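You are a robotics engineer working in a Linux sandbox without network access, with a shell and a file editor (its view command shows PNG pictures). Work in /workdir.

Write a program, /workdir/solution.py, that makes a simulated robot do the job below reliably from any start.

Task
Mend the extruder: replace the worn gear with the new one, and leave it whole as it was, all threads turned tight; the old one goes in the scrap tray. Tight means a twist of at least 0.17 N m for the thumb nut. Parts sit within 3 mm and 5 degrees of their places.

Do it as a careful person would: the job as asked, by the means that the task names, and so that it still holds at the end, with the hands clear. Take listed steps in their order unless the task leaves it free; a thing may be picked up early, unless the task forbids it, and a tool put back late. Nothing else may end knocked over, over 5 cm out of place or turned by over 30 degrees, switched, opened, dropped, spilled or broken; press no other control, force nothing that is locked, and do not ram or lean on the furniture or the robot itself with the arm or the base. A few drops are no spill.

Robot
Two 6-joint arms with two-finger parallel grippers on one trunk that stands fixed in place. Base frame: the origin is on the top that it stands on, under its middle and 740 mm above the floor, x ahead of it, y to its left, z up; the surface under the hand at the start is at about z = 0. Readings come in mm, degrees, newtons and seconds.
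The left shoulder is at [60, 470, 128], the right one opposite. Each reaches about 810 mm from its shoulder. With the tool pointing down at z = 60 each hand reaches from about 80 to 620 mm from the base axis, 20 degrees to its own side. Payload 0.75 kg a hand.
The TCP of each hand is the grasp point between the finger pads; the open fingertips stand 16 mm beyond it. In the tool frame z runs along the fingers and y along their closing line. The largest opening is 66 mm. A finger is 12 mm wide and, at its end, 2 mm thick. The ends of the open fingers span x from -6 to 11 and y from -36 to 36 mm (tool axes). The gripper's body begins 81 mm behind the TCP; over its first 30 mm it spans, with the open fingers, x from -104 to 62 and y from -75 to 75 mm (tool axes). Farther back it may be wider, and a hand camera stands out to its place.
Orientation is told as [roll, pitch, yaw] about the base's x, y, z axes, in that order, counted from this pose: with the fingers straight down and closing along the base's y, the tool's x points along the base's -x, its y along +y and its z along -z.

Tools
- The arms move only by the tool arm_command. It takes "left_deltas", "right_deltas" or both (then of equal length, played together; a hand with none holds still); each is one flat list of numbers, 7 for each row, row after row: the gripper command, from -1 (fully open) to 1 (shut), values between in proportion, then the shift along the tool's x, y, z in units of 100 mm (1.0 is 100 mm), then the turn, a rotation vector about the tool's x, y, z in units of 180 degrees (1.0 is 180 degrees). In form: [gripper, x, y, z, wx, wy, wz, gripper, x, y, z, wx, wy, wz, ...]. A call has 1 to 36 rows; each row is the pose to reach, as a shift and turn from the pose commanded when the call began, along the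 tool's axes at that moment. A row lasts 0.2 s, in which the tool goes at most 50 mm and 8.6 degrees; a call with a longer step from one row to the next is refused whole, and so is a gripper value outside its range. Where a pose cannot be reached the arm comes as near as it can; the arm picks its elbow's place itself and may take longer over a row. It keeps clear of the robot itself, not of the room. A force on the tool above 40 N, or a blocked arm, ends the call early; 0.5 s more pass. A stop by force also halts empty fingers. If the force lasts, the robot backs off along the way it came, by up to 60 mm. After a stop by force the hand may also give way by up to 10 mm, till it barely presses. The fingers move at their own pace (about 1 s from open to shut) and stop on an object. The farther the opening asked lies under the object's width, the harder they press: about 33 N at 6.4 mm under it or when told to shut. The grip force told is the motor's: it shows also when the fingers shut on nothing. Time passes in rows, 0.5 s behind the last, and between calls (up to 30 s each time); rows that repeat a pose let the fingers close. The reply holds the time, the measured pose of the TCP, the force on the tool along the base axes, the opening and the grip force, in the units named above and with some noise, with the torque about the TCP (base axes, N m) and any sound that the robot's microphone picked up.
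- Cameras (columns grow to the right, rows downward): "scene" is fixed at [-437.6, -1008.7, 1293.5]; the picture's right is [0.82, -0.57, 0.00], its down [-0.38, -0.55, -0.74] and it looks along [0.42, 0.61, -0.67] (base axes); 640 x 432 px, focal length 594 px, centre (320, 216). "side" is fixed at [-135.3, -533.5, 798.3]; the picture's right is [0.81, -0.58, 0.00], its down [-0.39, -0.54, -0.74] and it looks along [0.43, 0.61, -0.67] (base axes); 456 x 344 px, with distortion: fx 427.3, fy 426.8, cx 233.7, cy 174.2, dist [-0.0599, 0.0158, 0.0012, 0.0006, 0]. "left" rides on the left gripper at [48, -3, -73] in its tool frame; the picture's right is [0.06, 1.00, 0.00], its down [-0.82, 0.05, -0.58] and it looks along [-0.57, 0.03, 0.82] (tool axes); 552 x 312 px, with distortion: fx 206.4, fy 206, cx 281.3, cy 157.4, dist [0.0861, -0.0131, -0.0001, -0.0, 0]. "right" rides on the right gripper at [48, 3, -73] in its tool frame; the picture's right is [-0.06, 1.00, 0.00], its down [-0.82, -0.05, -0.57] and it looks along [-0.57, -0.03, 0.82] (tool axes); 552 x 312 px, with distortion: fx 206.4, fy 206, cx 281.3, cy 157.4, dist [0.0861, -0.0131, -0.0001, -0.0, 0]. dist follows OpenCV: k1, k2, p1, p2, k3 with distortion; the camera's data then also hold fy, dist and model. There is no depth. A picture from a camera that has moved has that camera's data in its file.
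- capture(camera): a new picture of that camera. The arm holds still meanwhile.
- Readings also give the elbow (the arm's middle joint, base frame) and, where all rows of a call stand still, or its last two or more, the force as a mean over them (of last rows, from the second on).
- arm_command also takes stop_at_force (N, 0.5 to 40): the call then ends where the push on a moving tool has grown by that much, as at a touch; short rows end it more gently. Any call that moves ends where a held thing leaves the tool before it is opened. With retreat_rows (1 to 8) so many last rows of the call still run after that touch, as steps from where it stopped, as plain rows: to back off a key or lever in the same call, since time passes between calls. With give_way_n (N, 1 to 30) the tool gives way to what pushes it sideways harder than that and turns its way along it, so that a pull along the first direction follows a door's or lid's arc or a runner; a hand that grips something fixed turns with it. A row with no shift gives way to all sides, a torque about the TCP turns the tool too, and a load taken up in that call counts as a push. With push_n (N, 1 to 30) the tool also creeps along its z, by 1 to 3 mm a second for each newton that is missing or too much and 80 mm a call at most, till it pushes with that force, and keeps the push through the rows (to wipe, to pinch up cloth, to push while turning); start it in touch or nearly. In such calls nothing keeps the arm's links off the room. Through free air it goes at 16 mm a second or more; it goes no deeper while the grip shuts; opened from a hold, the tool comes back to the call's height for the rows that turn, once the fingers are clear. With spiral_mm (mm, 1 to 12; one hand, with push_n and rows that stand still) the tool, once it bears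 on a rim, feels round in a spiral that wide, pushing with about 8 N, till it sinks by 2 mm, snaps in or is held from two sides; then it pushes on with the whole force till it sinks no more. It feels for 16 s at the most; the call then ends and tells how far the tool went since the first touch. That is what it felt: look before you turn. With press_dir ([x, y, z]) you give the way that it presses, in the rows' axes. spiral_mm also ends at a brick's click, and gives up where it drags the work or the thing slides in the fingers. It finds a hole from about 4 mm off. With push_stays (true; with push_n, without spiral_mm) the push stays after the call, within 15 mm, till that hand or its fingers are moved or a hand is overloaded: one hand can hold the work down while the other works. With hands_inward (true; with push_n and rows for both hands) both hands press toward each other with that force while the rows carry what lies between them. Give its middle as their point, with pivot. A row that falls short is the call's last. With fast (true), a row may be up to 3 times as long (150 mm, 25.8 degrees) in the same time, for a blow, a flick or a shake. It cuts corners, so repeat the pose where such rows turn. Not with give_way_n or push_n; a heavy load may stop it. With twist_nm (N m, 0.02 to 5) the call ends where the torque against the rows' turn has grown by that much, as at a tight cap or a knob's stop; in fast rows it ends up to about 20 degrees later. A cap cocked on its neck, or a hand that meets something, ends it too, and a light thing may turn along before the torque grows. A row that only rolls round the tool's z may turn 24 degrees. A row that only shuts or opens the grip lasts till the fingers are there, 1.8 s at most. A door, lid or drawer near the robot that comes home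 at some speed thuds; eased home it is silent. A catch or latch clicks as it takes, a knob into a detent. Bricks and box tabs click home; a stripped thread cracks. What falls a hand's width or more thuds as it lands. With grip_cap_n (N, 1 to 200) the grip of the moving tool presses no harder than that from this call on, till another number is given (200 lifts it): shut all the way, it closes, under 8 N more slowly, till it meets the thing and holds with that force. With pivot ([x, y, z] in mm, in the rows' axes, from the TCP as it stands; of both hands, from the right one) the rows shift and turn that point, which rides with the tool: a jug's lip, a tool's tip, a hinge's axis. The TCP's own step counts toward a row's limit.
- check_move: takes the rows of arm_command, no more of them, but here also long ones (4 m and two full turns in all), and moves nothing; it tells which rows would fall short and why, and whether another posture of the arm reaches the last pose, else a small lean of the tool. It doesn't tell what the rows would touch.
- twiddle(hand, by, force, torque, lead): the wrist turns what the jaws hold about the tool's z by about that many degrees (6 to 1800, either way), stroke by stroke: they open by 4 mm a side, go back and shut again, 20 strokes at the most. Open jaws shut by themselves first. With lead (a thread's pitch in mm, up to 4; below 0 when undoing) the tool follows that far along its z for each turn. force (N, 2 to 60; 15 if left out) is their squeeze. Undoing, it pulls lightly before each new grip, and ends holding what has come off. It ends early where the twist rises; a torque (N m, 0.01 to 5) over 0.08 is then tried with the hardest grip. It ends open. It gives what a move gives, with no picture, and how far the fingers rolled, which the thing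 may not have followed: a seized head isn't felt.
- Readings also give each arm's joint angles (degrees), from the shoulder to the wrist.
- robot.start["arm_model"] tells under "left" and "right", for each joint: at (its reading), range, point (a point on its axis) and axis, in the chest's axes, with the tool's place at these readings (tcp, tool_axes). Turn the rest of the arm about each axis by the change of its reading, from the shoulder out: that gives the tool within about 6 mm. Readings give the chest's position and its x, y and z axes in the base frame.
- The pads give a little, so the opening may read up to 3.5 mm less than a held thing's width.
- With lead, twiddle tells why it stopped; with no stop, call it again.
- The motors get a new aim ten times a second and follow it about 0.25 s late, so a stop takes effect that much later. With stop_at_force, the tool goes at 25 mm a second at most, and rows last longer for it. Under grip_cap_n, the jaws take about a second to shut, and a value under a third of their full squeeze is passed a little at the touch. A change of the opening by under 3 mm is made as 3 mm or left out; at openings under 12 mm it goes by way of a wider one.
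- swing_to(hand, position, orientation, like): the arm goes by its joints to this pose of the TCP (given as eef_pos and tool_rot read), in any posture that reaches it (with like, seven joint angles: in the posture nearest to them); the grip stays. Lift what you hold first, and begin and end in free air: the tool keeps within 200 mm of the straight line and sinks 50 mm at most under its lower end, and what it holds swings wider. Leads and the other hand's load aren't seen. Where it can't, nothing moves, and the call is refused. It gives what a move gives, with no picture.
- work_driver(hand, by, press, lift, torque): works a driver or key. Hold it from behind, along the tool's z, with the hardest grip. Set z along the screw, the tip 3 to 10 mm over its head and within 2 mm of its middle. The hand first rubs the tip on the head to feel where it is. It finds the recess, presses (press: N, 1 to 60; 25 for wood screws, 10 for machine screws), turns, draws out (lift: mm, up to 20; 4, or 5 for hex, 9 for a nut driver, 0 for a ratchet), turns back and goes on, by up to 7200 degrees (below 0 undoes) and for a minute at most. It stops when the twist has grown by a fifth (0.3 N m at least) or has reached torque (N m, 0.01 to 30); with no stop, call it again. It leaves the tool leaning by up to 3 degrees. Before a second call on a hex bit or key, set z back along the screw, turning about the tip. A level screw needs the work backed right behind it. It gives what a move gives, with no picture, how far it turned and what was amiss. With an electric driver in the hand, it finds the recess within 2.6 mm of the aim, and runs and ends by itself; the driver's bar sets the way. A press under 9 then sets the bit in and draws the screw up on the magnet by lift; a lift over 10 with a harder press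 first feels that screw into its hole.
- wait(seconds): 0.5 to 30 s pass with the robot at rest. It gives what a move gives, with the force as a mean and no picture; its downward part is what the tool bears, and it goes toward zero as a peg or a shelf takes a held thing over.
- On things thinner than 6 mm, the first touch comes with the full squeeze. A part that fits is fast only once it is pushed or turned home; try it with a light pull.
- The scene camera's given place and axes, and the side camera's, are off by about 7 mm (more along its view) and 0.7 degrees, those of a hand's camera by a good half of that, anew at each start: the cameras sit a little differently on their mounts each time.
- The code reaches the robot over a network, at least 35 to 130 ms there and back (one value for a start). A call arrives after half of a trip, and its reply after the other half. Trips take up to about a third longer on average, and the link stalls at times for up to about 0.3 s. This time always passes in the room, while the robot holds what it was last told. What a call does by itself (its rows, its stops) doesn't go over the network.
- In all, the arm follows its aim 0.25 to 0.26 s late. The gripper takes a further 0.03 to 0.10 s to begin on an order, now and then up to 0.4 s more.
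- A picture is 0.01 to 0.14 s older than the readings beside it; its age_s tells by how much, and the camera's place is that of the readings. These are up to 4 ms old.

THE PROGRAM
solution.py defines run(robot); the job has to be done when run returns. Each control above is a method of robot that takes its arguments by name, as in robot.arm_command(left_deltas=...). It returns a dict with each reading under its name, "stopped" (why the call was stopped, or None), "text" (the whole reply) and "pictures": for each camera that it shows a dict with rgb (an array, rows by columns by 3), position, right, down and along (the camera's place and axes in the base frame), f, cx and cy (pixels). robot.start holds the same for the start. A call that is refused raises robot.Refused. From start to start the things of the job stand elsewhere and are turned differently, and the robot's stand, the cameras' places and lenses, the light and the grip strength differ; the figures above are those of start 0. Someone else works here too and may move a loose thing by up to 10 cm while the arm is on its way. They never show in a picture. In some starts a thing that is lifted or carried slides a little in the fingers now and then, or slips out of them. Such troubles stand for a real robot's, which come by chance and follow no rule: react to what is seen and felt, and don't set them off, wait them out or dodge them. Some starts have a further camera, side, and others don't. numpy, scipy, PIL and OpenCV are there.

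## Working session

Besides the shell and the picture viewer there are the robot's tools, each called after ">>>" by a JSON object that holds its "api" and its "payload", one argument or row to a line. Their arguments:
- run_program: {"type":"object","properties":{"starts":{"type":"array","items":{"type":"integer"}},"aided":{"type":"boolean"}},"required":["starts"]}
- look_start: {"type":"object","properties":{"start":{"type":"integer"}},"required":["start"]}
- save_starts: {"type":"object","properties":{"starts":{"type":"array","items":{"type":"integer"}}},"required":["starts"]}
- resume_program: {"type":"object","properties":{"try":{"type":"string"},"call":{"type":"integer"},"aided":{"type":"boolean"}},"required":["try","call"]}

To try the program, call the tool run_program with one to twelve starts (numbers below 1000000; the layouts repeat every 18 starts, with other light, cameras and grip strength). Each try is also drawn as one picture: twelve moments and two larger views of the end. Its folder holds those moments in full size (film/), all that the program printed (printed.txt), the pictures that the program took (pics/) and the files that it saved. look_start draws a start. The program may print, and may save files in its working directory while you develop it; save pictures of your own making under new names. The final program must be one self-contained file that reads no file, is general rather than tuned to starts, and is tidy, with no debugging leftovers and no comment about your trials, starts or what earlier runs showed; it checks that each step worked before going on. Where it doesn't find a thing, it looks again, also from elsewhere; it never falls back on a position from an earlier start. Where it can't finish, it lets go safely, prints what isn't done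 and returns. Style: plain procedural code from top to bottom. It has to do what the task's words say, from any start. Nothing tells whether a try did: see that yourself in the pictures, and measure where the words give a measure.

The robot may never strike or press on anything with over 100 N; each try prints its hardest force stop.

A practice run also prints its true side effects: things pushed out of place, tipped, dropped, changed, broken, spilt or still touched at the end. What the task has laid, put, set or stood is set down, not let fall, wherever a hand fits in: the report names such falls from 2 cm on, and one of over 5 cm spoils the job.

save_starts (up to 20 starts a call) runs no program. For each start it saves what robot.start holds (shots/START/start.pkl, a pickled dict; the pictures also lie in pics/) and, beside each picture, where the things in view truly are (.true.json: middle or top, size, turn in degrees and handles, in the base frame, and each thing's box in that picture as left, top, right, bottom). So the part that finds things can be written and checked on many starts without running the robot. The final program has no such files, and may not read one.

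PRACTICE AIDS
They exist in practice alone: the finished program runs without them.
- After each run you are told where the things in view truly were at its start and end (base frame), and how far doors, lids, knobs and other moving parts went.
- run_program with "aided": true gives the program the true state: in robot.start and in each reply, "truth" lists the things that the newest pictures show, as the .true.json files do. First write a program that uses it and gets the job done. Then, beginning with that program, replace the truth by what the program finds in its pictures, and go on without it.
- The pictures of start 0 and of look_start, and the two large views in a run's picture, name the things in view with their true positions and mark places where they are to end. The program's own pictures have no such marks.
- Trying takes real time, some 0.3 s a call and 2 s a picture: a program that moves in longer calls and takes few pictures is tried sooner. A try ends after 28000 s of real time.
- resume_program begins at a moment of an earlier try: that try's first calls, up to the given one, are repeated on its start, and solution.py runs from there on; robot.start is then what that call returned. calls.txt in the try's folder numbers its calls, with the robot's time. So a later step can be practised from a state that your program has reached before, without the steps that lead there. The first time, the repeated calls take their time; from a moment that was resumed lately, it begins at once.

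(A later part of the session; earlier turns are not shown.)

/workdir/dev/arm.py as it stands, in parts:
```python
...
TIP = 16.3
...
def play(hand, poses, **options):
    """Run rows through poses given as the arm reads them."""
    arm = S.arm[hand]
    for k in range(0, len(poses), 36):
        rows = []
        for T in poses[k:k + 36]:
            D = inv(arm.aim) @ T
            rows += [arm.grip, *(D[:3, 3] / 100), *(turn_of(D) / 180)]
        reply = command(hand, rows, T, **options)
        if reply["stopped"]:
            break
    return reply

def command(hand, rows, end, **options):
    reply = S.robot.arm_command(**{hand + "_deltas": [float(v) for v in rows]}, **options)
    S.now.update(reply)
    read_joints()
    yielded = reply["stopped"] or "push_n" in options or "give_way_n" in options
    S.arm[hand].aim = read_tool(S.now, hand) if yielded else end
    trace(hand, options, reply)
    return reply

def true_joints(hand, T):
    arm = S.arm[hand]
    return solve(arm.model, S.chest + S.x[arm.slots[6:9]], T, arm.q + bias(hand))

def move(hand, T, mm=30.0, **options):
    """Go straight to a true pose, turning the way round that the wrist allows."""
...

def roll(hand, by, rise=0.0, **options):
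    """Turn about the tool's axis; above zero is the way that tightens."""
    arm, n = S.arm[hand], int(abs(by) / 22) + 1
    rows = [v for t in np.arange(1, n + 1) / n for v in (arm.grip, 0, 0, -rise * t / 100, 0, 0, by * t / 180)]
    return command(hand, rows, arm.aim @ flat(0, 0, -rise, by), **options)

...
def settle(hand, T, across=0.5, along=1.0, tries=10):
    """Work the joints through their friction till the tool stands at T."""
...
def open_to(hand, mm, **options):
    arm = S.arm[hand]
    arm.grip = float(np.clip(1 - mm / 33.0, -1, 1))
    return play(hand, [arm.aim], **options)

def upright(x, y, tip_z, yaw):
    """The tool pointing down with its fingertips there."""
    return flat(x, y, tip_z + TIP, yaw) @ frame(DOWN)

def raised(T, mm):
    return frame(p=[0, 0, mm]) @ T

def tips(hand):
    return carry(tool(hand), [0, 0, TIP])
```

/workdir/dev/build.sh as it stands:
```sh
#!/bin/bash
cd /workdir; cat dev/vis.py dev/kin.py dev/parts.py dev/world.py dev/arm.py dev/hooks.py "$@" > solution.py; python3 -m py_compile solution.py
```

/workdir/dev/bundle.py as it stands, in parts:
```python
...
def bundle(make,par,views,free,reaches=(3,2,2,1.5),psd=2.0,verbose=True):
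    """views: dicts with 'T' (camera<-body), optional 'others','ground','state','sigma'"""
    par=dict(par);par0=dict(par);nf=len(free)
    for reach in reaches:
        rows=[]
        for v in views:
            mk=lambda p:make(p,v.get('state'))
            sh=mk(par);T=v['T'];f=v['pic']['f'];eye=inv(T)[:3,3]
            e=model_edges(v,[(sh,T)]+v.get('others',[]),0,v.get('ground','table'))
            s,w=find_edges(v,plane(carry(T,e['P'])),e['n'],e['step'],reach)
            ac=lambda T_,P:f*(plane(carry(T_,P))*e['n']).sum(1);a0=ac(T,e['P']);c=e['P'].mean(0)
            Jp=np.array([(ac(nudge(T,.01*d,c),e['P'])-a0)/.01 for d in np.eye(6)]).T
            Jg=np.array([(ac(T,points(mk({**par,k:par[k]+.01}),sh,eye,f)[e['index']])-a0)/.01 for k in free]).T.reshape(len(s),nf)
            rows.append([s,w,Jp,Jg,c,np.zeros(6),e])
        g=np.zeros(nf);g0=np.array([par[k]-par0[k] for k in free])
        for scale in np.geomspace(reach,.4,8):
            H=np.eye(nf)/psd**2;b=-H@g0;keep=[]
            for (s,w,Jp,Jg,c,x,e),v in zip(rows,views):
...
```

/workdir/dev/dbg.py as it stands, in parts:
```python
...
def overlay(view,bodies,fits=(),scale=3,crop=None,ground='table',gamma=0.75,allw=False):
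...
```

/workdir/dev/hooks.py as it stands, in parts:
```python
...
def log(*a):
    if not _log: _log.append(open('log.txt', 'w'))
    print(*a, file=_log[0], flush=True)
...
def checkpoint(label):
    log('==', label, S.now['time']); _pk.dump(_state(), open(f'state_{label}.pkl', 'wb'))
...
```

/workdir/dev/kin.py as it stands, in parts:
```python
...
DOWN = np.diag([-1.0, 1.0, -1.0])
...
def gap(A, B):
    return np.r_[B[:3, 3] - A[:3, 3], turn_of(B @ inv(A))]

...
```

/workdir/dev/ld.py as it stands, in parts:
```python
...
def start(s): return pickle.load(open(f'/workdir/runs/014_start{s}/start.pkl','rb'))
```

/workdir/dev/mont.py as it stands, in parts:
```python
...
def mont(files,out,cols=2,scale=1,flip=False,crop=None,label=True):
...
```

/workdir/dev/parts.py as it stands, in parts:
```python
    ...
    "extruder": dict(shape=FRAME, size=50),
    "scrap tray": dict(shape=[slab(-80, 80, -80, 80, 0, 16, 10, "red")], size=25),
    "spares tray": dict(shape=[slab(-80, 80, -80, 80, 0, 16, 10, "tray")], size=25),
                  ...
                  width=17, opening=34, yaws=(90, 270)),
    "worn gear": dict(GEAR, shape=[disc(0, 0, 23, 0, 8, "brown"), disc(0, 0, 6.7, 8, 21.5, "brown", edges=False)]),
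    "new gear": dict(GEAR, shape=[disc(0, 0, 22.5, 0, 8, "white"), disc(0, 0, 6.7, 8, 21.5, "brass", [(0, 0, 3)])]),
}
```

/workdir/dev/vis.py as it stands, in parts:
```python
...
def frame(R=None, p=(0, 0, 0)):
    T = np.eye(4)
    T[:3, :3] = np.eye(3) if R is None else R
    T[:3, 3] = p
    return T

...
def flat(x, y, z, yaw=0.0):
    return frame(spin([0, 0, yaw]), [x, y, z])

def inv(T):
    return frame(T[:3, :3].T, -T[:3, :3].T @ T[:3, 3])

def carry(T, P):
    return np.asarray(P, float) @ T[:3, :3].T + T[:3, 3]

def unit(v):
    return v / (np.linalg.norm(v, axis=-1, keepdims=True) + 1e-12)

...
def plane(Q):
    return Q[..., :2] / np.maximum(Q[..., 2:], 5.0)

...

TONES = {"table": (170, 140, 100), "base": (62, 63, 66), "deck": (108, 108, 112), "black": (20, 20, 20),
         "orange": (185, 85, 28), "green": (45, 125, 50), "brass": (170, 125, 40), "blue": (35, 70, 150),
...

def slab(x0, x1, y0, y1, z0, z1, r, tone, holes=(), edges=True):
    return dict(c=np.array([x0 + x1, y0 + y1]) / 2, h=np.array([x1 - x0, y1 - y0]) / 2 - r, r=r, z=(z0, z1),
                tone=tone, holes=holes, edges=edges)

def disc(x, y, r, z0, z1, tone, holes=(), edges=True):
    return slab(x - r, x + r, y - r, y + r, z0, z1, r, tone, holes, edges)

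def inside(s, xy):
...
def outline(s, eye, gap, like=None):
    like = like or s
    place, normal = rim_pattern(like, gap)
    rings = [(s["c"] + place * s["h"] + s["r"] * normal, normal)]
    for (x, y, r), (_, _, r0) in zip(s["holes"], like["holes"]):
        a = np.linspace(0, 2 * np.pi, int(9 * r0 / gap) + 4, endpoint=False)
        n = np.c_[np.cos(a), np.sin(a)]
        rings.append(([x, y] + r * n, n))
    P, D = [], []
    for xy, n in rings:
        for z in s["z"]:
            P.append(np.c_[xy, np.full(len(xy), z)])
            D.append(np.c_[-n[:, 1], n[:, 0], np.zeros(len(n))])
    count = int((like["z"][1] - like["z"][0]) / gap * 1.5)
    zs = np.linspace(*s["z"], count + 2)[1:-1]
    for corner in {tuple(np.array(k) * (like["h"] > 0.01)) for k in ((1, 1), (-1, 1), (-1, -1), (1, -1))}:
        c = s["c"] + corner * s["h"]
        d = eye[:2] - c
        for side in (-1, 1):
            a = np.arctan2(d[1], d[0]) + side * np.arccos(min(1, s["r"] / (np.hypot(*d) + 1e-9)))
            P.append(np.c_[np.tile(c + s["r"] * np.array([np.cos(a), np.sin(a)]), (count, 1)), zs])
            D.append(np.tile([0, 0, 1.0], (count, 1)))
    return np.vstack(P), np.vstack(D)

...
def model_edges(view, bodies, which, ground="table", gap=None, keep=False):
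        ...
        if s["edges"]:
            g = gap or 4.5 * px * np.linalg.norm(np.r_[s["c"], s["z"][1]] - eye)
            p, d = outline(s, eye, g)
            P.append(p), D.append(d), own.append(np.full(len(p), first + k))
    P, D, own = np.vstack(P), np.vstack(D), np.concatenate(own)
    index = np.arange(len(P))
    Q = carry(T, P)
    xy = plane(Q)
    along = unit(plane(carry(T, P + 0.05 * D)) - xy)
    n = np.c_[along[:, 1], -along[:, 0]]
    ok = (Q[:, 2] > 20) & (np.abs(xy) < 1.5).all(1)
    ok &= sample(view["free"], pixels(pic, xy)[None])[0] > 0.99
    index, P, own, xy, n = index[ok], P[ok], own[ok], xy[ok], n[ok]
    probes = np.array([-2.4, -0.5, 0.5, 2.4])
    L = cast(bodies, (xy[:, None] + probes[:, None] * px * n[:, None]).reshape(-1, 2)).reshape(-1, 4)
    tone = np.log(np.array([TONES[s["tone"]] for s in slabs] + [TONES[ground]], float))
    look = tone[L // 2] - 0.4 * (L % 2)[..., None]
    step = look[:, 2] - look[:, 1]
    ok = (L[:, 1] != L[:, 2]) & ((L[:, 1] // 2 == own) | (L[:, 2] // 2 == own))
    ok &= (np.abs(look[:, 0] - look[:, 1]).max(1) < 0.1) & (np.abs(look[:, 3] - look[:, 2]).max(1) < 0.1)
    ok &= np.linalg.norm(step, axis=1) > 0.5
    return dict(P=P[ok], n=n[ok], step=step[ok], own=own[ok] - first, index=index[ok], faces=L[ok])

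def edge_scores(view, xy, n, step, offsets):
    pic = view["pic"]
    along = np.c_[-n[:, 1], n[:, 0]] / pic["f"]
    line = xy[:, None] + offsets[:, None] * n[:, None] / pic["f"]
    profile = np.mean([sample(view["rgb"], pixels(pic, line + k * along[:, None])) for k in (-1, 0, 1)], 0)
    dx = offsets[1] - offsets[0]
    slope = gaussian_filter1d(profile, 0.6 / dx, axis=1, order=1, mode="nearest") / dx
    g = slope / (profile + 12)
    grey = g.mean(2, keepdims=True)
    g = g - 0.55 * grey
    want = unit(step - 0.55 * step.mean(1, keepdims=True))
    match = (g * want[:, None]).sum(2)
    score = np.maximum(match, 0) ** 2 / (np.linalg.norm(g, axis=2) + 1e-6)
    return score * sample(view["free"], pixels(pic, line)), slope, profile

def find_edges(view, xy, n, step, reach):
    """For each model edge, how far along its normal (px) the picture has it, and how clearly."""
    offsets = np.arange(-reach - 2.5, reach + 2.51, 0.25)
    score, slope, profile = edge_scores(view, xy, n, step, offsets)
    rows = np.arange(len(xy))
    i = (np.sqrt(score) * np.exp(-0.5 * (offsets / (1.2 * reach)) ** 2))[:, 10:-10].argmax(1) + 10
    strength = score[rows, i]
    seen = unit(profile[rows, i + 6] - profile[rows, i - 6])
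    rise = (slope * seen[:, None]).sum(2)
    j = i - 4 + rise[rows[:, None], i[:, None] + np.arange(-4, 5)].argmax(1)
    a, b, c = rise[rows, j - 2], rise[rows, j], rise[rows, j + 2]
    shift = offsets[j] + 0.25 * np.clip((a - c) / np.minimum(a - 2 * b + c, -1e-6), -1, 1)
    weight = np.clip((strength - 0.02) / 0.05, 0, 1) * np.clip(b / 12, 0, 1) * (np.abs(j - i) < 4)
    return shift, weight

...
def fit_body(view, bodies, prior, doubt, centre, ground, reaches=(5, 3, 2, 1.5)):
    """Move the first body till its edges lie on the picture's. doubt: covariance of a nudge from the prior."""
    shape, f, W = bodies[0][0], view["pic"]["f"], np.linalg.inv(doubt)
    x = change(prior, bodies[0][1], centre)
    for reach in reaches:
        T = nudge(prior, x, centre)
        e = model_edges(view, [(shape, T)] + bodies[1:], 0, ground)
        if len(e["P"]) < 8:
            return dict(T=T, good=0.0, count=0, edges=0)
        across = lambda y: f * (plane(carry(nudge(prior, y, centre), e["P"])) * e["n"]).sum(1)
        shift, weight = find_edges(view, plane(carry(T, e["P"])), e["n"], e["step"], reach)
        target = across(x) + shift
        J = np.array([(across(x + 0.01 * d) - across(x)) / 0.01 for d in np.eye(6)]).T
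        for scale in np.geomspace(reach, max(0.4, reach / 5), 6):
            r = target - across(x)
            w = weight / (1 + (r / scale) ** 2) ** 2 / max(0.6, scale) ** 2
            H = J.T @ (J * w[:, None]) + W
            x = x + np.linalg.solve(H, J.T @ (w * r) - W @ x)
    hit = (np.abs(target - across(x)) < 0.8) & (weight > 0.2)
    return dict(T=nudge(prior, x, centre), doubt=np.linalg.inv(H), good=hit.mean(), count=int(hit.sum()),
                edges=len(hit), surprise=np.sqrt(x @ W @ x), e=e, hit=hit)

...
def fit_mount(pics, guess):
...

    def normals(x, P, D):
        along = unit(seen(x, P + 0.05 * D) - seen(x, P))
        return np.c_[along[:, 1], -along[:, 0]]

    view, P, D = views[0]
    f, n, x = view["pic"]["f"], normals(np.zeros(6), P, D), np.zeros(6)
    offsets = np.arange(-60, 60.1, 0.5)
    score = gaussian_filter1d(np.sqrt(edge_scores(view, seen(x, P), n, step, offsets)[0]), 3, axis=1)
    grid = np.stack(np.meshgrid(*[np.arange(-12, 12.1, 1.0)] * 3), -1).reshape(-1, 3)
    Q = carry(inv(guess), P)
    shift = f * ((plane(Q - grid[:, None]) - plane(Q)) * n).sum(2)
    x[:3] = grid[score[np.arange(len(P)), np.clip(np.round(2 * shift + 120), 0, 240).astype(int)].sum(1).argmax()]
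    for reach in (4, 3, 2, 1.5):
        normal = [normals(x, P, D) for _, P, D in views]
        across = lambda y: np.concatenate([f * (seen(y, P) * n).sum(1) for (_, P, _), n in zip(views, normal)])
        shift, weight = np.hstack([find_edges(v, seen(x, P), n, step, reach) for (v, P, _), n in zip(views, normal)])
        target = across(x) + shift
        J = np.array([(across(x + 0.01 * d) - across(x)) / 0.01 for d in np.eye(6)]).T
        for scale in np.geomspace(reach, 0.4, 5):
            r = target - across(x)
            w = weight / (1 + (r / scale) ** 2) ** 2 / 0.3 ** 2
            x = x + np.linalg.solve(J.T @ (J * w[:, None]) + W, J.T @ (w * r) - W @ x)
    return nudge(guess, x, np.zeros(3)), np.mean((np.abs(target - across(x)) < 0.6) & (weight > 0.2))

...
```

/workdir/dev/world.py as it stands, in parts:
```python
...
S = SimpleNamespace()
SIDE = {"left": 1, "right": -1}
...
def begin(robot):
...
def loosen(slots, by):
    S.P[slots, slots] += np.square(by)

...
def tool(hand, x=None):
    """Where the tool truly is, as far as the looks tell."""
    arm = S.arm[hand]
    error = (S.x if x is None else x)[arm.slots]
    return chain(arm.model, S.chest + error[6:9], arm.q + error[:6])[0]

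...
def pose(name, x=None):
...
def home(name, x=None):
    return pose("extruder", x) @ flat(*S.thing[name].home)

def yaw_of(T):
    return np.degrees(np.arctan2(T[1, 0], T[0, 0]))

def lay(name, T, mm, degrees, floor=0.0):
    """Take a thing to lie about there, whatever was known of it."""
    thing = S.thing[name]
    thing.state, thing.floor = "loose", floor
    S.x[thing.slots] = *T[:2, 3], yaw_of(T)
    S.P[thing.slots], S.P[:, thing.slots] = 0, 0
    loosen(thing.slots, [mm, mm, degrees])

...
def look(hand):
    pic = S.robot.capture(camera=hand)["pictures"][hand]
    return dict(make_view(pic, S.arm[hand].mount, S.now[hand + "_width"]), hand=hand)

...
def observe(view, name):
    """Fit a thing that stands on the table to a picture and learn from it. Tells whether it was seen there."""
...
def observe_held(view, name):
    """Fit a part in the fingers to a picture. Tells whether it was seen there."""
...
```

View /workdir/pics/m.png

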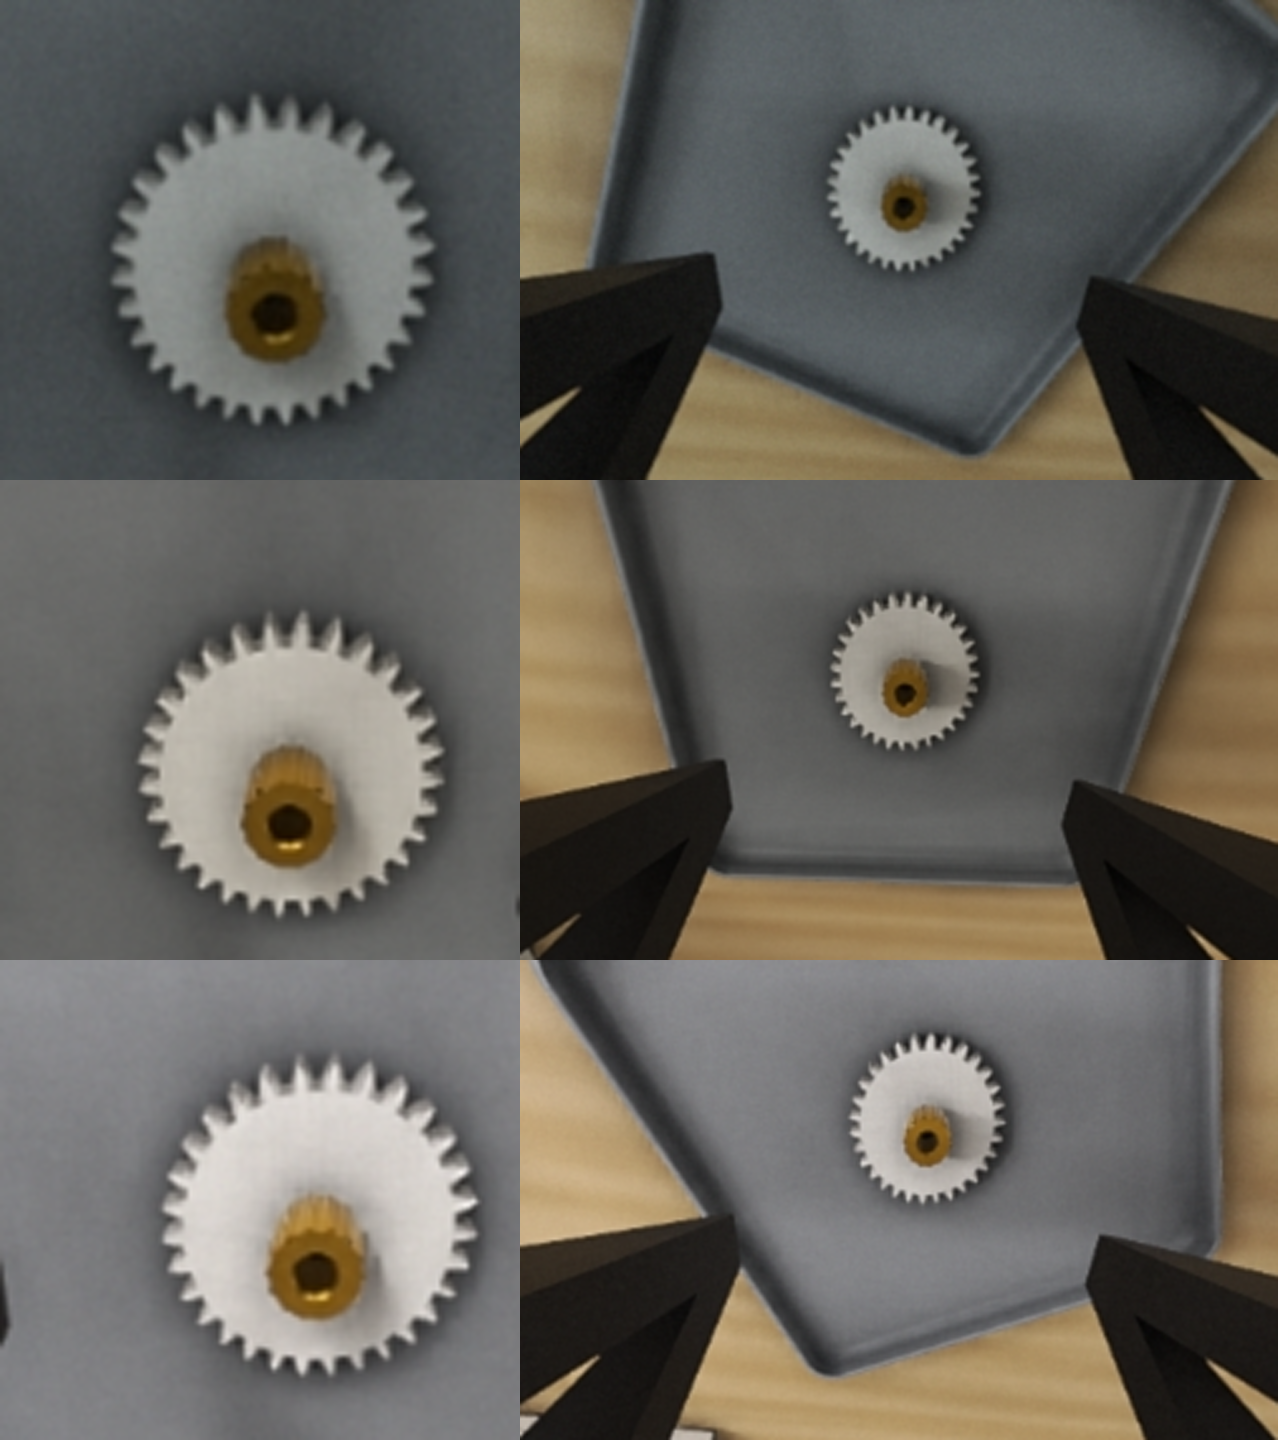

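```bash
cd /workdir; python3 - <<'E'
s=open('dev/vis.py').read()
s=s.replace('''def slab(x0, x1, y0, y1, z0, z1, r, tone, holes=(), edges=True):
    return dict(c=np.array([x0 + x1, y0 + y1]) / 2, h=np.array([x1 - x0, y1 - y0]) / 2 - r, r=r, z=(z0, z1),
                tone=tone, holes=holes, edges=edges)

def disc(x, y, r, z0, z1, tone, holes=(), edges=True):
    return slab(x - r, x + r, y - r, y + r, z0, z1, r, tone, holes, edges)
''','''def slab(x0, x1, y0, y1, z0, z1, r, tone, holes=(), edges=True, pitch=0.0):
    """An upright prism with round corners. pitch: that of the teeth on its rim."""
    return dict(c=np.array([x0 + x1, y0 + y1]) / 2, h=np.array([x1 - x0, y1 - y0]) / 2 - r, r=r, z=(z0, z1),
                tone=tone, holes=holes, edges=edges, pitch=pitch)

def disc(x, y, r, z0, z1, tone, **more):
    return slab(x - r, x + r, y - r, y + r, z0, z1, r, tone, **more)
''')
s=s.replace('''        for z in s["z"]:
            P.append''','''        for z in set(s["z"]):
            P.append''')
s=s.replace('''    along = unit(plane(carry(T, P + 0.05 * D)) - xy)
    n = np.c_[along[:, 1], -along[:, 0]]
    ok = (Q''','''    along = (plane(carry(T, P + 0.05 * D)) - xy) / 0.05
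    smear = np.maximum(np.array([s["pitch"] for s in slabs])[own] * np.linalg.norm(along, axis=1) / px, 3)
    n = unit(np.c_[along[:, 1], -along[:, 0]])
    ok = (Q''')
s=s.replace("index, P, own, xy, n = index[ok], P[ok], own[ok], xy[ok], n[ok]","index, P, own, xy, n, smear = index[ok], P[ok], own[ok], xy[ok], n[ok], smear[ok]")
s=s.replace("return dict(P=P[ok], n=n[ok], step=step[ok],","return dict(P=P[ok], n=n[ok], step=step[ok], smear=smear[ok],")
s=s.replace('''def edge_scores(view, xy, n, step, offsets):
    pic = view["pic"]
    along = np.c_[-n[:, 1], n[:, 0]] / pic["f"]''','''def edge_scores(view, xy, n, step, smear, offsets):
    pic = view["pic"]
    along = np.c_[-n[:, 1], n[:, 0]] * np.reshape(smear, (-1, 1)) / pic["f"]''')
s=s.replace('''for k in (-1, 0, 1)], 0)''','''for k in np.arange(-2, 3) / 5], 0)''')
s=s.replace("def find_edges(view, xy, n, step, reach):","def find_edges(view, xy, n, step, smear, reach):")
s=s.replace("edge_scores(view, xy, n, step, offsets)\n    rows","edge_scores(view, xy, n, step, smear, offsets)\n    rows")
s=s.replace('e["n"], e["step"], reach)','e["n"], e["step"], e["smear"], reach)')
s=s.replace("edge_scores(view, seen(x, P), n, step, offsets)","edge_scores(view, seen(x, P), n, step, 3, offsets)").replace("find_edges(v, seen(x, P), n, step, reach)","find_edges(v, seen(x, P), n, step, 3, reach)")
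open('dev/vis.py','w').write(s)
s=open('dev/bundle.py').read().replace("e['step'],reach","e['step'],e['smear'],reach");open('dev/bundle.py','w').write(s)
s=open('dev/parts.py').read()
s=s.replace('[disc(0, 0, 22.5, 0, 8, "white"), disc(0, 0, 6.7, 8, 21.5, "brass", [(0, 0, 3)])]','[disc(0, 0, 20.8, 8, 8, "white", pitch=4.5), disc(0, 0, 6.5, 8, 21.5, "brass"),\n                                  disc(0, 0, 3, 21.6, 21.6, "black")]')
s=s.replace('[disc(0, 0, 23, 0, 8, "brown"),','[disc(0, 0, 21.5, 8, 8, "brown", pitch=4.5),')
s=s.replace('80, 0, 16, 10,','80, 16, 16, 8,')
open('dev/parts.py','w').write(s)
E
cat > dev/t11.py <<'E'
exec(open('/workdir/dev/t10.py').read().split('for s in map')[0])
from bundle import bundle
from dbg import overlay
from mont import mont
V={}
def note(view,name,fit,ok,prior):
    if fit['good']>.4 and name!='extruder': V.setdefault(name,[]).append(dict(view,T=fit['T'],ground='tray' if 'gear' in name else 'table',sigma=[5,5,.7,.4,.4,2]))
sys.argv=['',1,2,3,4,5,6,8,9,10]
exec('for s in map'+open('/workdir/dev/t10.py').read().split('for s in map')[1].split('    print(s,')[0])
bundle(lambda p,s:[disc(0,0,p['r'],p['z'],p['z'],'white',pitch=4.5),disc(0,0,p['h'],8,p['hz'],'brass'),disc(0,0,p['o'],p['hz']+.1,p['hz']+.1,'black')],dict(r=20.8,z=8,h=6.5,hz=21.5,o=3),V['new gear'],['r','h','hz','o'])
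for n,t in (('spares tray','tray'),('scrap tray','red')):
    bundle(lambda p,s:[slab(-p['a'],p['a'],-p['a'],p['a'],16,16,p['r'],t)],dict(a=80,r=8),V[n],['a','r'])
for n in V: print(n,len(V[n]),np.percentile([v['fit']['hit'].mean() for v in V[n]],[10,50,90]).round(2)*100)
mont([overlay(v,None,[v['fit']],3,(215,30,345,150)) for v in V['new gear'][3:40:9]]+[overlay(v,None,[v['fit']],1,(80,0,470,250)) for v in V['spares tray'][1:30:8]+V['scrap tray'][1:30:8]],'/workdir/pics/m.png',4)
E
python3 dev/t11.py
```

```text
median |r| 0.122 inliers 0.97
r=20.80±0.02, h=6.67±0.02, hz=21.75±0.08, o=2.86±0.04
median |r| 0.106 inliers 0.99
a=79.70±0.08, r=12.11±0.10
median |r| 0.086 inliers 0.98
a=80.00±0.04, r=12.32±0.08
new gear 54 [80. 85. 89.]
spares tray 29 [60. 72. 89.]
scrap tray 53 [ 83.  96. 100.]
```

View /workdir/pics/m.png

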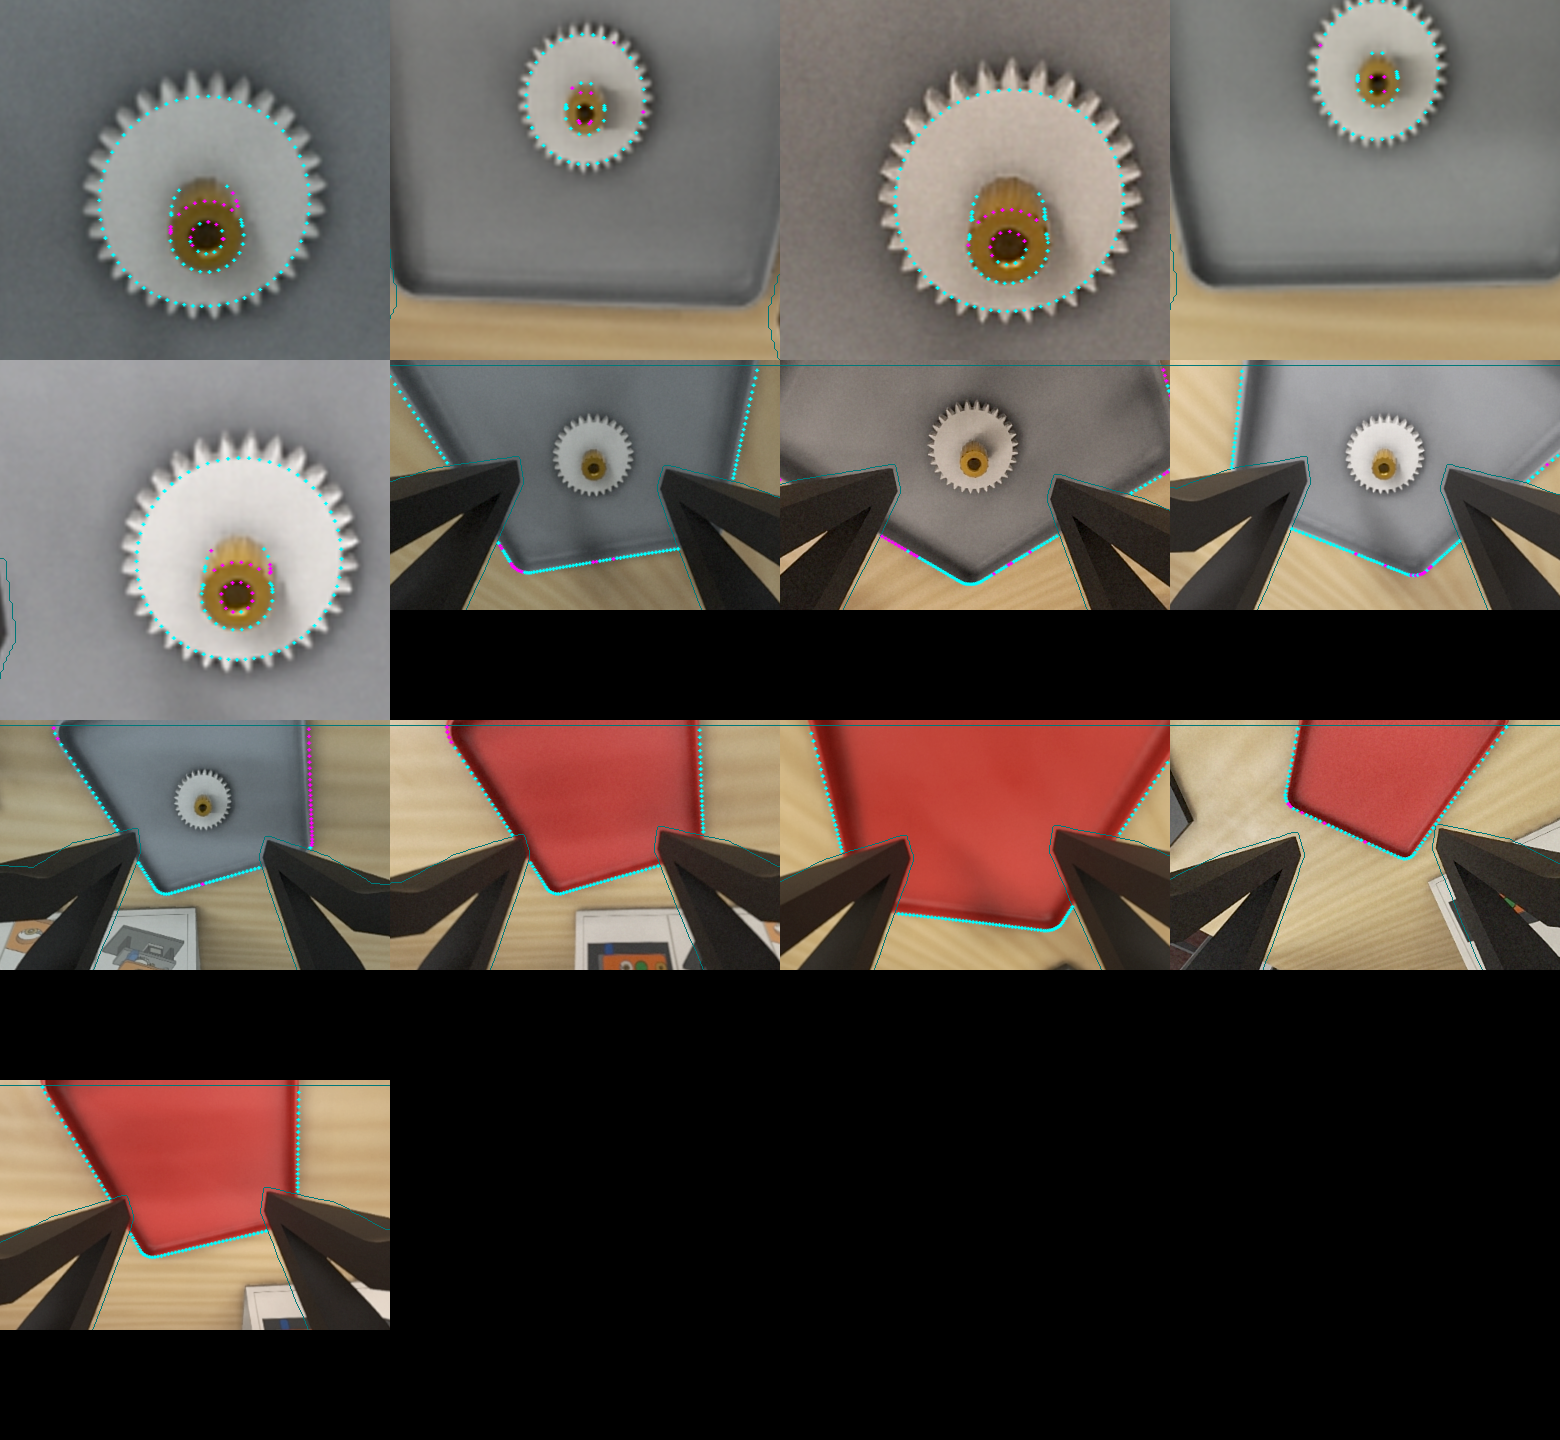

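```bash
cd /workdir; python3 - <<'E'
s=open('dev/parts.py').read()
s=s.replace('disc(0, 0, 6.5, 8, 21.5, "brass")','disc(0, 0, 6.7, 8, 21.7, "brass")').replace('disc(0, 0, 3, 21.6, 21.6, "black")','disc(0, 0, 2.9, 21.8, 21.8, "hole")').replace('16, 16, 8,','16, 16, 12,')
open('dev/parts.py','w').write(s)
s=open('dev/vis.py').read().replace('"black": (20, 20, 20)','"hole": (65, 45, 15)');open('dev/vis.py','w').write(s)
s=open('dev/arm.py').read()
s=s.replace('def roll(','''def shift(hand, by, mm=5.0, **options):
    """Shift the aim along the base's axes."""
    aim, n = S.arm[hand].aim, int(np.linalg.norm(by) / mm) + 1
    return play(hand, [frame(p=np.multiply(by, min(k, n) / n)) @ aim for k in range(1, n + 2)], **options)

def roll(''')
open('dev/arm.py','w').write(s)
E
cat > dev/x4.py <<'E'
SAFE = 135.0
def wrist(hand, T):
    """The wrist's roll at a pose, from -180 to 180."""
    return (true_joints(hand, T)[5] + 180) % 360 - 180
def cross(hand, T):
    top = max(SAFE + TIP, T[2, 3])
    if tool(hand)[2, 3] < top - 8 and np.hypot(*gap(tool(hand), T)[:2]) > 8:
        move(hand, raised(tool(hand), top - tool(hand)[2, 3]), 15)
    if np.hypot(*gap(tool(hand), T)[:2]) > 8: move(hand, raised(T, top - T[2, 3]))
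    move(hand, T, 20)
def grip_on(name, yaw): return pose(name) @ upright(0, 0, S.thing[name].tip, yaw)
def check(hand, *names):
    v = look(hand)
    return [observe_held(v, n) if S.thing[n].state in SIDE else observe(v, n) for n in names]
def approach(hand, name, yaw):
    part = S.thing[name]; seen = 'extruder' if part.state == 'fitted' else name
    top = part.entry + 8 if part.state == 'fitted' else 25
    open_to(hand, part.opening)
    cross(hand, raised(grip_on(name, yaw), top + 35)); check(hand, seen)
    move(hand, raised(grip_on(name, yaw), top), 10); check(hand, seen)
    settle(hand, raised(grip_on(name, yaw), top - 5), 1.5, 3)
    shift(hand, [0, 0, 3 - gap(grip_on(name, yaw), tool(hand))[2]])
    check(hand, seen); settle(hand, grip_on(name, yaw), 0.7, 0.7); check(hand, seen)
def grasp(hand, name):
    part = S.thing[name]; hold = inv(tool(hand)) @ pose(name); hold[1, 3] = 0
    open_to(hand, 0); part.state, part.hold = hand, hold
def lift(hand, name, by):
    shift(hand, [0, 0, by], 2); shift(hand, [0, 0, 25]); check(hand, name); log('   hold', gap(inv(upright(0, 0, S.thing[name].tip, 0)), S.thing[name].hold))
def set_down(hand, name, T):
    part = S.thing[name]; G = T @ inv(part.hold)
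    cross(hand, raised(G, 20)); settle(hand, raised(G, 6), 2, 2)
    shift(hand, [0, 0, -18], 3, stop_at_force=3)
    at = pose(name); log('   down', at[:3, 3])
    open_to(hand, part.opening); lay(name, at, 2, 3, T[2, 3])
    move(hand, raised(tool(hand), 50), 8); check(hand, name)
def tip_height(hand): return tips(hand)[2]
def undo(hand, name):
    approach(hand, name, 90); z = tip_height(hand); part = S.thing[name]
    roll(hand, 135 - S.arm[hand].q[5] if 0 else 150)
    for i in range(10):
        open_to(hand, 0); roll(hand, -270, 0.6)
        if i == 9: break
        open_to(hand, 36); roll(hand, 270, float(np.clip(z + 0.6 * (i + 1) - tip_height(hand), -1, 1)))
    part.state = hand; part.hold = inv(upright(0, 0, tip_height(hand) - 86 - 5.2, 0))
    loosen(S.thing['extruder'].slots, [2, 2, 1.5]); lift(hand, name, 12)
def run(robot):
    begin(robot); h = 'left'; tr = {t['name']: t for t in robot.start['truth']}
    for n, k in (('extruder',) * 2, ('new gear',) * 2, ('scrap tray',) * 2, ('spares tray', 'extruder spares tray')):
        lay(n, flat(*tr[k]['centre'], tr[k]['yaw']), 12, 4, 4.0 * (n == 'new gear'))
    move('right', upright(250, -330, 250, 0)); E = lambda: pose('extruder')
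    for p in ((0, 0, 170, 90), (0, 0, 135, 45), (0, 0, 135, 90)):
        move(h, E() @ upright(*p)); check(h, 'extruder')
    checkpoint('start')
    def off(name, yaw, spot):
        if 'nut' in name: undo(h, name)
        else:
            approach(h, name, yaw); grasp(h, name); loosen(S.thing['extruder'].slots, [1, 1, 1]); lift(h, name, S.thing[name].entry + 3)
        T = E() @ flat(*spot, 0, 0)
        if 'nut' in name: T = E() @ flat(*spot, 0, 90)
        set_down(h, name, T); checkpoint('off_' + name.replace(' ', ''))
    off('knob', 90, (-70, -125)); off('nut A', 90, (-15, -125)); off('nut B', 90, (40, -125))
    off('cover', 0, (-10, 120)); off('lever', 90, (100, -140)); off('worn gear', 0, (-160, 0))
    approach(h, 'new gear', -yaw_of(pose('new gear')) + yaw_of(E())); grasp(h, 'new gear'); lift(h, 'new gear', 10)
    cross(h, raised(home('new gear'), 45) @ flat(0, 0, 0, yaw_of(pose('new gear')) - yaw_of(tool(h) @ frame(DOWN)) ) @ inv(S.thing['new gear'].hold)); check(h, 'new gear', 'extruder')
    checkpoint('gear')
E
dev/build.sh dev/x4.py
```

```text
(no output)
```

>>> {"api": "run_program", "payload": {
  "starts": [0],
  "aided": true
}}

```text
start 0: the program crashed; ended at 151 s after 91 calls; force stops 0; side effects: extruder nut0 is still touched; picture: runs/015_start0/film.png
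truly, at the start (base frame, mm): extruder middle [242.0, 126.0, 50.0], turned -50.0 degrees; new gear middle [309.0, 370.0, 15.0], turned -112.0 degrees; idler lever middle [254.0, 93.0, 73.0], turned -50.0 degrees; extruder cover middle [235.0, 135.0, 83.0], turned -50.0 degrees; thumb nut middle [200.0, 177.0, 93.0], turned -50.0 degrees; thumb nut middle [281.0, 104.0, 92.0], turned -50.0 degrees; feed knob middle [226.0, 146.0, 99.0], turned -50.0 degrees; worn gear middle [246.0, 121.0, 68.0], turned -50.0 degrees; extruder tray top [404.0, -216.0, 4.0], turned -99.0 degrees; scrap tray middle [404.0, -216.0, 8.0], turned -99.0 degrees; extruder spares tray middle [309.0, 370.0, 8.0], turned -112.0 degrees; extruder leaflet middle [579.0, 141.0, 133.0], turned -95.0 degrees
truly, at the end (base frame, mm): extruder middle [240.0, 128.0, 50.0], turned -51.0 degrees; new gear middle [309.0, 370.0, 15.0], turned -112.0 degrees; idler lever middle [252.0, 94.0, 73.0], turned -51.0 degrees; extruder cover middle [234.0, 136.0, 83.0], turned -51.0 degrees; thumb nut middle [69.0, 148.0, 31.0], turned -52.0 degrees; thumb nut middle [279.0, 105.0, 92.0], turned -51.0 degrees; feed knob middle [101.0, 102.0, 9.0], turned -50.0 degrees; worn gear middle [245.0, 122.0, 68.0], turned -51.0 degrees; extruder tray top [404.0, -216.0, 4.0], turned -99.0 degrees; scrap tray middle [404.0, -216.0, 8.0], turned -99.0 degrees; extruder spares tray middle [309.0, 370.0, 8.0], turned -112.0 degrees
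Traceback (most recent call last):
  File "solution.py", line 715, in run
    off('knob', 90, (-70, -125)); off('nut A', 90, (-15, -125)); off('nut B', 90, (40, -125))
                                  ~~~^^^^^^^^^^^^^^^^^^^^^^^^^^
  File "solution.py", line 714, in off
    set_down(h, name, T); checkpoint('off_' + name.replace(' ', ''))
    ~~~~~~~~^^^^^^^^^^^^
  File "solution.py", line 685, in set_down
    cross(hand, raised(G, 20)); settle(hand, raised(G, 6), 2, 2)
                                ~~~~~~^^^^^^^^^^^^^^^^^^^^^^^^^^
  File "solution.py", line 606, in settle
    coax(hand, T)
    ~~~~^^^^^^^^^
  File "solution.py", line 597, in coax
    return play(hand, [chain(arm.model, S.chest, aimed + want + 0.7 * ahead)[0]] * 3)
  File "solution.py", line 542, in play
    reply = command(hand, rows, T, **options)
  File "solution.py", line 548, in command
    reply = S.robot.arm_command(**{hand + "_deltas": [float(v) for v in rows]}, **options)
Refused: row 1 steps farther than a row can; nothing moved
```

```bash
cd /workdir; cut -c1-170 runs/015_start0/log.txt | awk 'NR<45 || NR>88'
```

```text
3.3 r [ 356.9 -286.7  250. ] F [6.  4.8 3.3] Mz -0.01 q6 36 w 65.9   
5.3 l [ -0.4   1.1 174.2] F [0.7 0.1 4.7] Mz -0.04 q6 102 w 65.9   
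  v1 extruder ok good 0.87 n 245 sur 0.5 d [ 1.6 -0.9 -1.  -0.2 -0.5 -1.5]
7.8 l [  0.1   0.7 138.7] F [ 1.4 -2.6  3.4] Mz 0.03 q6 56 w 65.9   
  v2 extruder ok good 0.80 n 281 sur 1.7 d [-0.2  0.1  0.1  0.4  0.1 -0.1]
10.0 l [  1.1   2.  137.6] F [-0.1  1.5  2.6] Mz -0.02 q6 101 w 65.9   
  v3 extruder ok good 0.80 n 220 sur 0.8 d [ 0.1 -0.   0.1  0.   0.  -0.1]
== start 10.0
11.5 l [  0.9   1.5 137.4] F [-0.1  1.1  2.7] Mz 0.0 q6 101 w 42.0   
12.4 l [ -0.5   1.6 141.7] F [-1.   1.2 -4.6] Mz -0.04 q6 101 w 42.0   
13.5 l [-23.5   1.4 142.8] F [  5.2 -10.3   0.9] Mz 0.0 q6 101 w 42.0   
14.7 l [-23.6   1.4 142.8] F [ 5.4 -9.7  1.5] Mz 0.0 q6 101 w 42.0   
  v4 extruder ok good 0.78 n 193 sur 0.5 d [-0.  -0.1 -0.1  0.   0.   0. ]
16.5 l [-22.9   1.5 115.7] F [ 0.5 -1.3  5.3] Mz -0.01 q6 101 w 42.0   
  v5 extruder ok good 0.78 n 180 sur 0.8 d [ 0.2  0.1 -0.2  0.   0.  -0. ]
17.9 l [-25.4   2.1 108.6] F [ 1.4 -0.9  5.3] Mz 0.0 q6 101 w 42.0   
19.1 l [-25.7  -0.  107.3] F [-1.2  5.5  1. ] Mz 0.0 q6 102 w 42.0   
20.3 l [-24.3  -1.3 100.4] F [-0.2 -0.9  4.8] Mz -0.02 q6 102 w 42.0   
  v6 extruder ok good 0.75 n 177 sur 0.6 d [-0.   0.  -0.2 -0.   0.   0. ]
21.8 l [-24.9  -1.3  94.4] F [ 1.4 -0.6  5.8] Mz -0.02 q6 102 w 42.0   
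23.0 l [-25.1  -1.3  94.2] F [-0.5  1.2 -0.2] Mz -0.03 q6 102 w 42.0   
24.2 l [-25.1   0.2  94.3] F [ 1.2 -0.4 -0.8] Mz -0.04 q6 102 w 42.0   
  v7 extruder ok good 0.69 n 172 sur 1.0 d [ 0.  -0.1  0.1  0.   0.1  0. ]
25.4 l [-25.    0.   94.3] F [-0.8  0.5  0. ] Mz 0.02 q6 101 w 26.7   
27.6 l [-25.5   0.3 101.2] F [ 2.1 -4.4 -7.6] Mz -0.04 q6 101 w 26.7   ['heard: pop']
29.6 l [-27.3   0.6 124.2] F [ 0.  -1.1 -6.2] Mz -0.01 q6 101 w 26.7   
  v8 knob ok good 0.85 n 58 sur 1.7 d [-0.   1.  -0.5 -2.1 -0.1  0. ]
   hold [-0.1 -0.   0.5  1.8  1.5 90. ]
30.8 l [-28.2   1.7 129.3] F [-1.3  1.1 -5.5] Mz -0.03 q6 101 w 26.7   
32.6 l [ -67.2 -124.4  134.2] F [ 0.1 10.  -3.7] Mz -0.04 q6 124 w 26.7   
34.6 l [ -65.8 -125.1   30.9] F [ 0.  -2.   5.1] Mz 0.07 q6 125 w 26.7   
35.8 l [ -70.1 -123.3   11.1] F [ 0.2 -2.3  4.4] Mz -0.05 q6 125 w 26.7   
37.2 l [ -70.4 -123.6    4.8] F [ 0.4 -5.3 -2.2] Mz -0.02 q6 125 w 26.7 {'stop_at_force': 3} stopped in row 4 (left hand): the force on the tool changed by as much as was
   down [ 99.9 102.5   0.3]
38.7 l [ -71.1 -123.7    5.2] F [-0.5  1.4  0.6] Mz -0.04 q6 125 w 41.9   
40.9 l [ -75.7 -120.    47.3] F [ 1.  -1.  -6.9] Mz -0.03 q6 124 w 41.9   
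  v9 knob ok good 0.90 n 65 sur 0.1 d [-0.1 -0.1 -0.   0.  -0.  -0. ]
== off_knob 40.9
42.0 l [ -76.1 -120.1   48.5] F [-0.1 -0.1 -7.2] Mz -0.04 q6 125 w 35.8   
44.0 l [ -79.8 -118.5  138.3] F [ 0.5  0.3 -7. ] Mz 0.0 q6 124 w 35.8   
45.8 l [-69.2  -1.3 140.6] F [ 5.2 -9.5  3.4] Mz 0.0 q6 104 w 35.8   
46.8 l [-69.3  -1.3 140.6] F [ 3.5 -9.7  1.4] Mz 0.0 q6 104 w 35.8   
  v10 extruder ok good 0.81 n 161 sur 0.4 d [-0.1  0.1  0.   0.   0.1  0. ]
48.7 l [-68.1  -0.7 113.1] F [-0.5 -1.7  4.9] Mz -0.02 q6 103 w 35.8   
141.0 l [-67.9   1.1  96.2] F [-2.   2.6  0.2] Mz 0.03 q6 175 w 22.3   
143.2 l [-68.9   1.6 103.7] F [ 0.3 -1.5 -6. ] Mz 0.02 q6 175 w 22.3   
145.2 l [-68.1   1.2 127.9] F [ 1.1 -2.1 -6.6] Mz -0.01 q6 175 w 22.3   
  v14 nut A ok good 0.53 n 21 sur 0.3 d [ 0.   0.  -0.2 -0.  -0.2  0. ]
   hold [-0.1 -0.   0.6  0.  -0.2 -0. ]
149.1 l [-128.3 -117.6  134.1] F [-1.   6.8 -2.5] Mz 0.01 q6 80 w 22.3   
151.1 l [-125.7 -119.4   29.2] F [ 0.2 -1.4  4.2] Mz -0.02 q6 79 w 22.3   
```

```bash
cd /workdir; cut -c1-260 runs/015_start0/log.txt | sed -n '52,64p'; python3 - <<'E'
import pickle,glob
from types import SimpleNamespace
print(open('/workdir/runs/015_start0/calls.txt').read()[-200:])
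E
```

```text
56.2 l [-66.4   0.7  89.2] F [ 2.5 -6.3  1.1] Mz 0.06 q6 -47 w 22.8   
59.0 l [-65.1  -0.3  89.6] F [-0.9 -0.4  0.2] Mz -0.06 q6 175 w 22.8   ['left hand out of reach, approached as far as the arm can: row 11 (row 11: joint 6 at its end (1 is at the shoulder); short by 1.0 mm and 6.0 degrees)']
60.0 l [-66.5   0.6  89.5] F [-0.4 -0.8  1.4] Mz 0.0 q6 175 w 35.8   
63.3 l [-66.9   0.7  89.5] F [ 0.9 -1.7  0.6] Mz -0.04 q6 -95 w 35.8   
64.5 l [-66.3   0.6  89.4] F [-0.2 -2.2 -0.9] Mz -0.04 q6 -95 w 22.8   
67.7 l [-65.4  -0.4  90. ] F [ 1.1 -2.3  0.6] Mz 0.02 q6 175 w 22.8   
68.7 l [-65.6   0.3  89.9] F [ 0.6 -1.4 -0.5] Mz -0.01 q6 176 w 35.8   
71.9 l [-67.7   1.7  90.2] F [-1.9  3.7 -2.5] Mz -0.08 q6 -94 w 35.8   
72.9 l [-66.3   1.3  90.7] F [ 0.6 -2.   0.4] Mz 0.07 q6 -94 w 22.8   
76.1 l [-65.7  -0.2  90.8] F [ 2.8 -5.3 -0.2] Mz -0.03 q6 175 w 22.8   
78.3 l [-65.8  -0.2  90.7] F [ 1.2 -3.8  1.7] Mz -0.02 q6 175 w 35.8   
81.5 l [-67.9   0.5  91.1] F [-1.3  0.5 -2.2] Mz 0.02 q6 -94 w 35.8   
82.7 l [-67.3   0.2  91.1] F [-0.4  0.6  0.1] Mz 0.01 q6 -95 w 22.8   
133.6 s arm_command
83 136.8 s arm_command
84 137.8 s arm_command
85 141.0 s arm_command
86 143.2 s arm_command
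87 145.2 s arm_command
88 145.3 s capture
89 149.1 s arm_command
90 151.1 s arm_command
```

```bash
cd /workdir; python3 - <<'E'
s=open('dev/arm.py').read()
s=s.replace('''    yielded = reply["stopped"] or "push_n" in options or "give_way_n" in options
''','''    reply["short"] = "out of reach" in reply["text"]
    yielded = reply["stopped"] or reply["short"] or "push_n" in options or "give_way_n" in options
''').replace('''        if reply["stopped"]:
            break''','''        if reply["stopped"] or reply["short"]:
            break''')
open('dev/arm.py','w').write(s)
s=open('dev/x4.py').read()
s=s.replace("roll(hand, 135 - S.arm[hand].q[5] if 0 else 150)","roll(hand, S.arm[hand].q[5] + 135)").replace("(-70, -125)","(-60, -120)").replace("(-15, -125)","(5, -115)").replace("(40, -125)","(60, -115)").replace("(100, -140)","(125, -110)")
open('dev/x4.py','w').write(s)
E
dev/build.sh dev/x4.py
```

```text
(no output)
```

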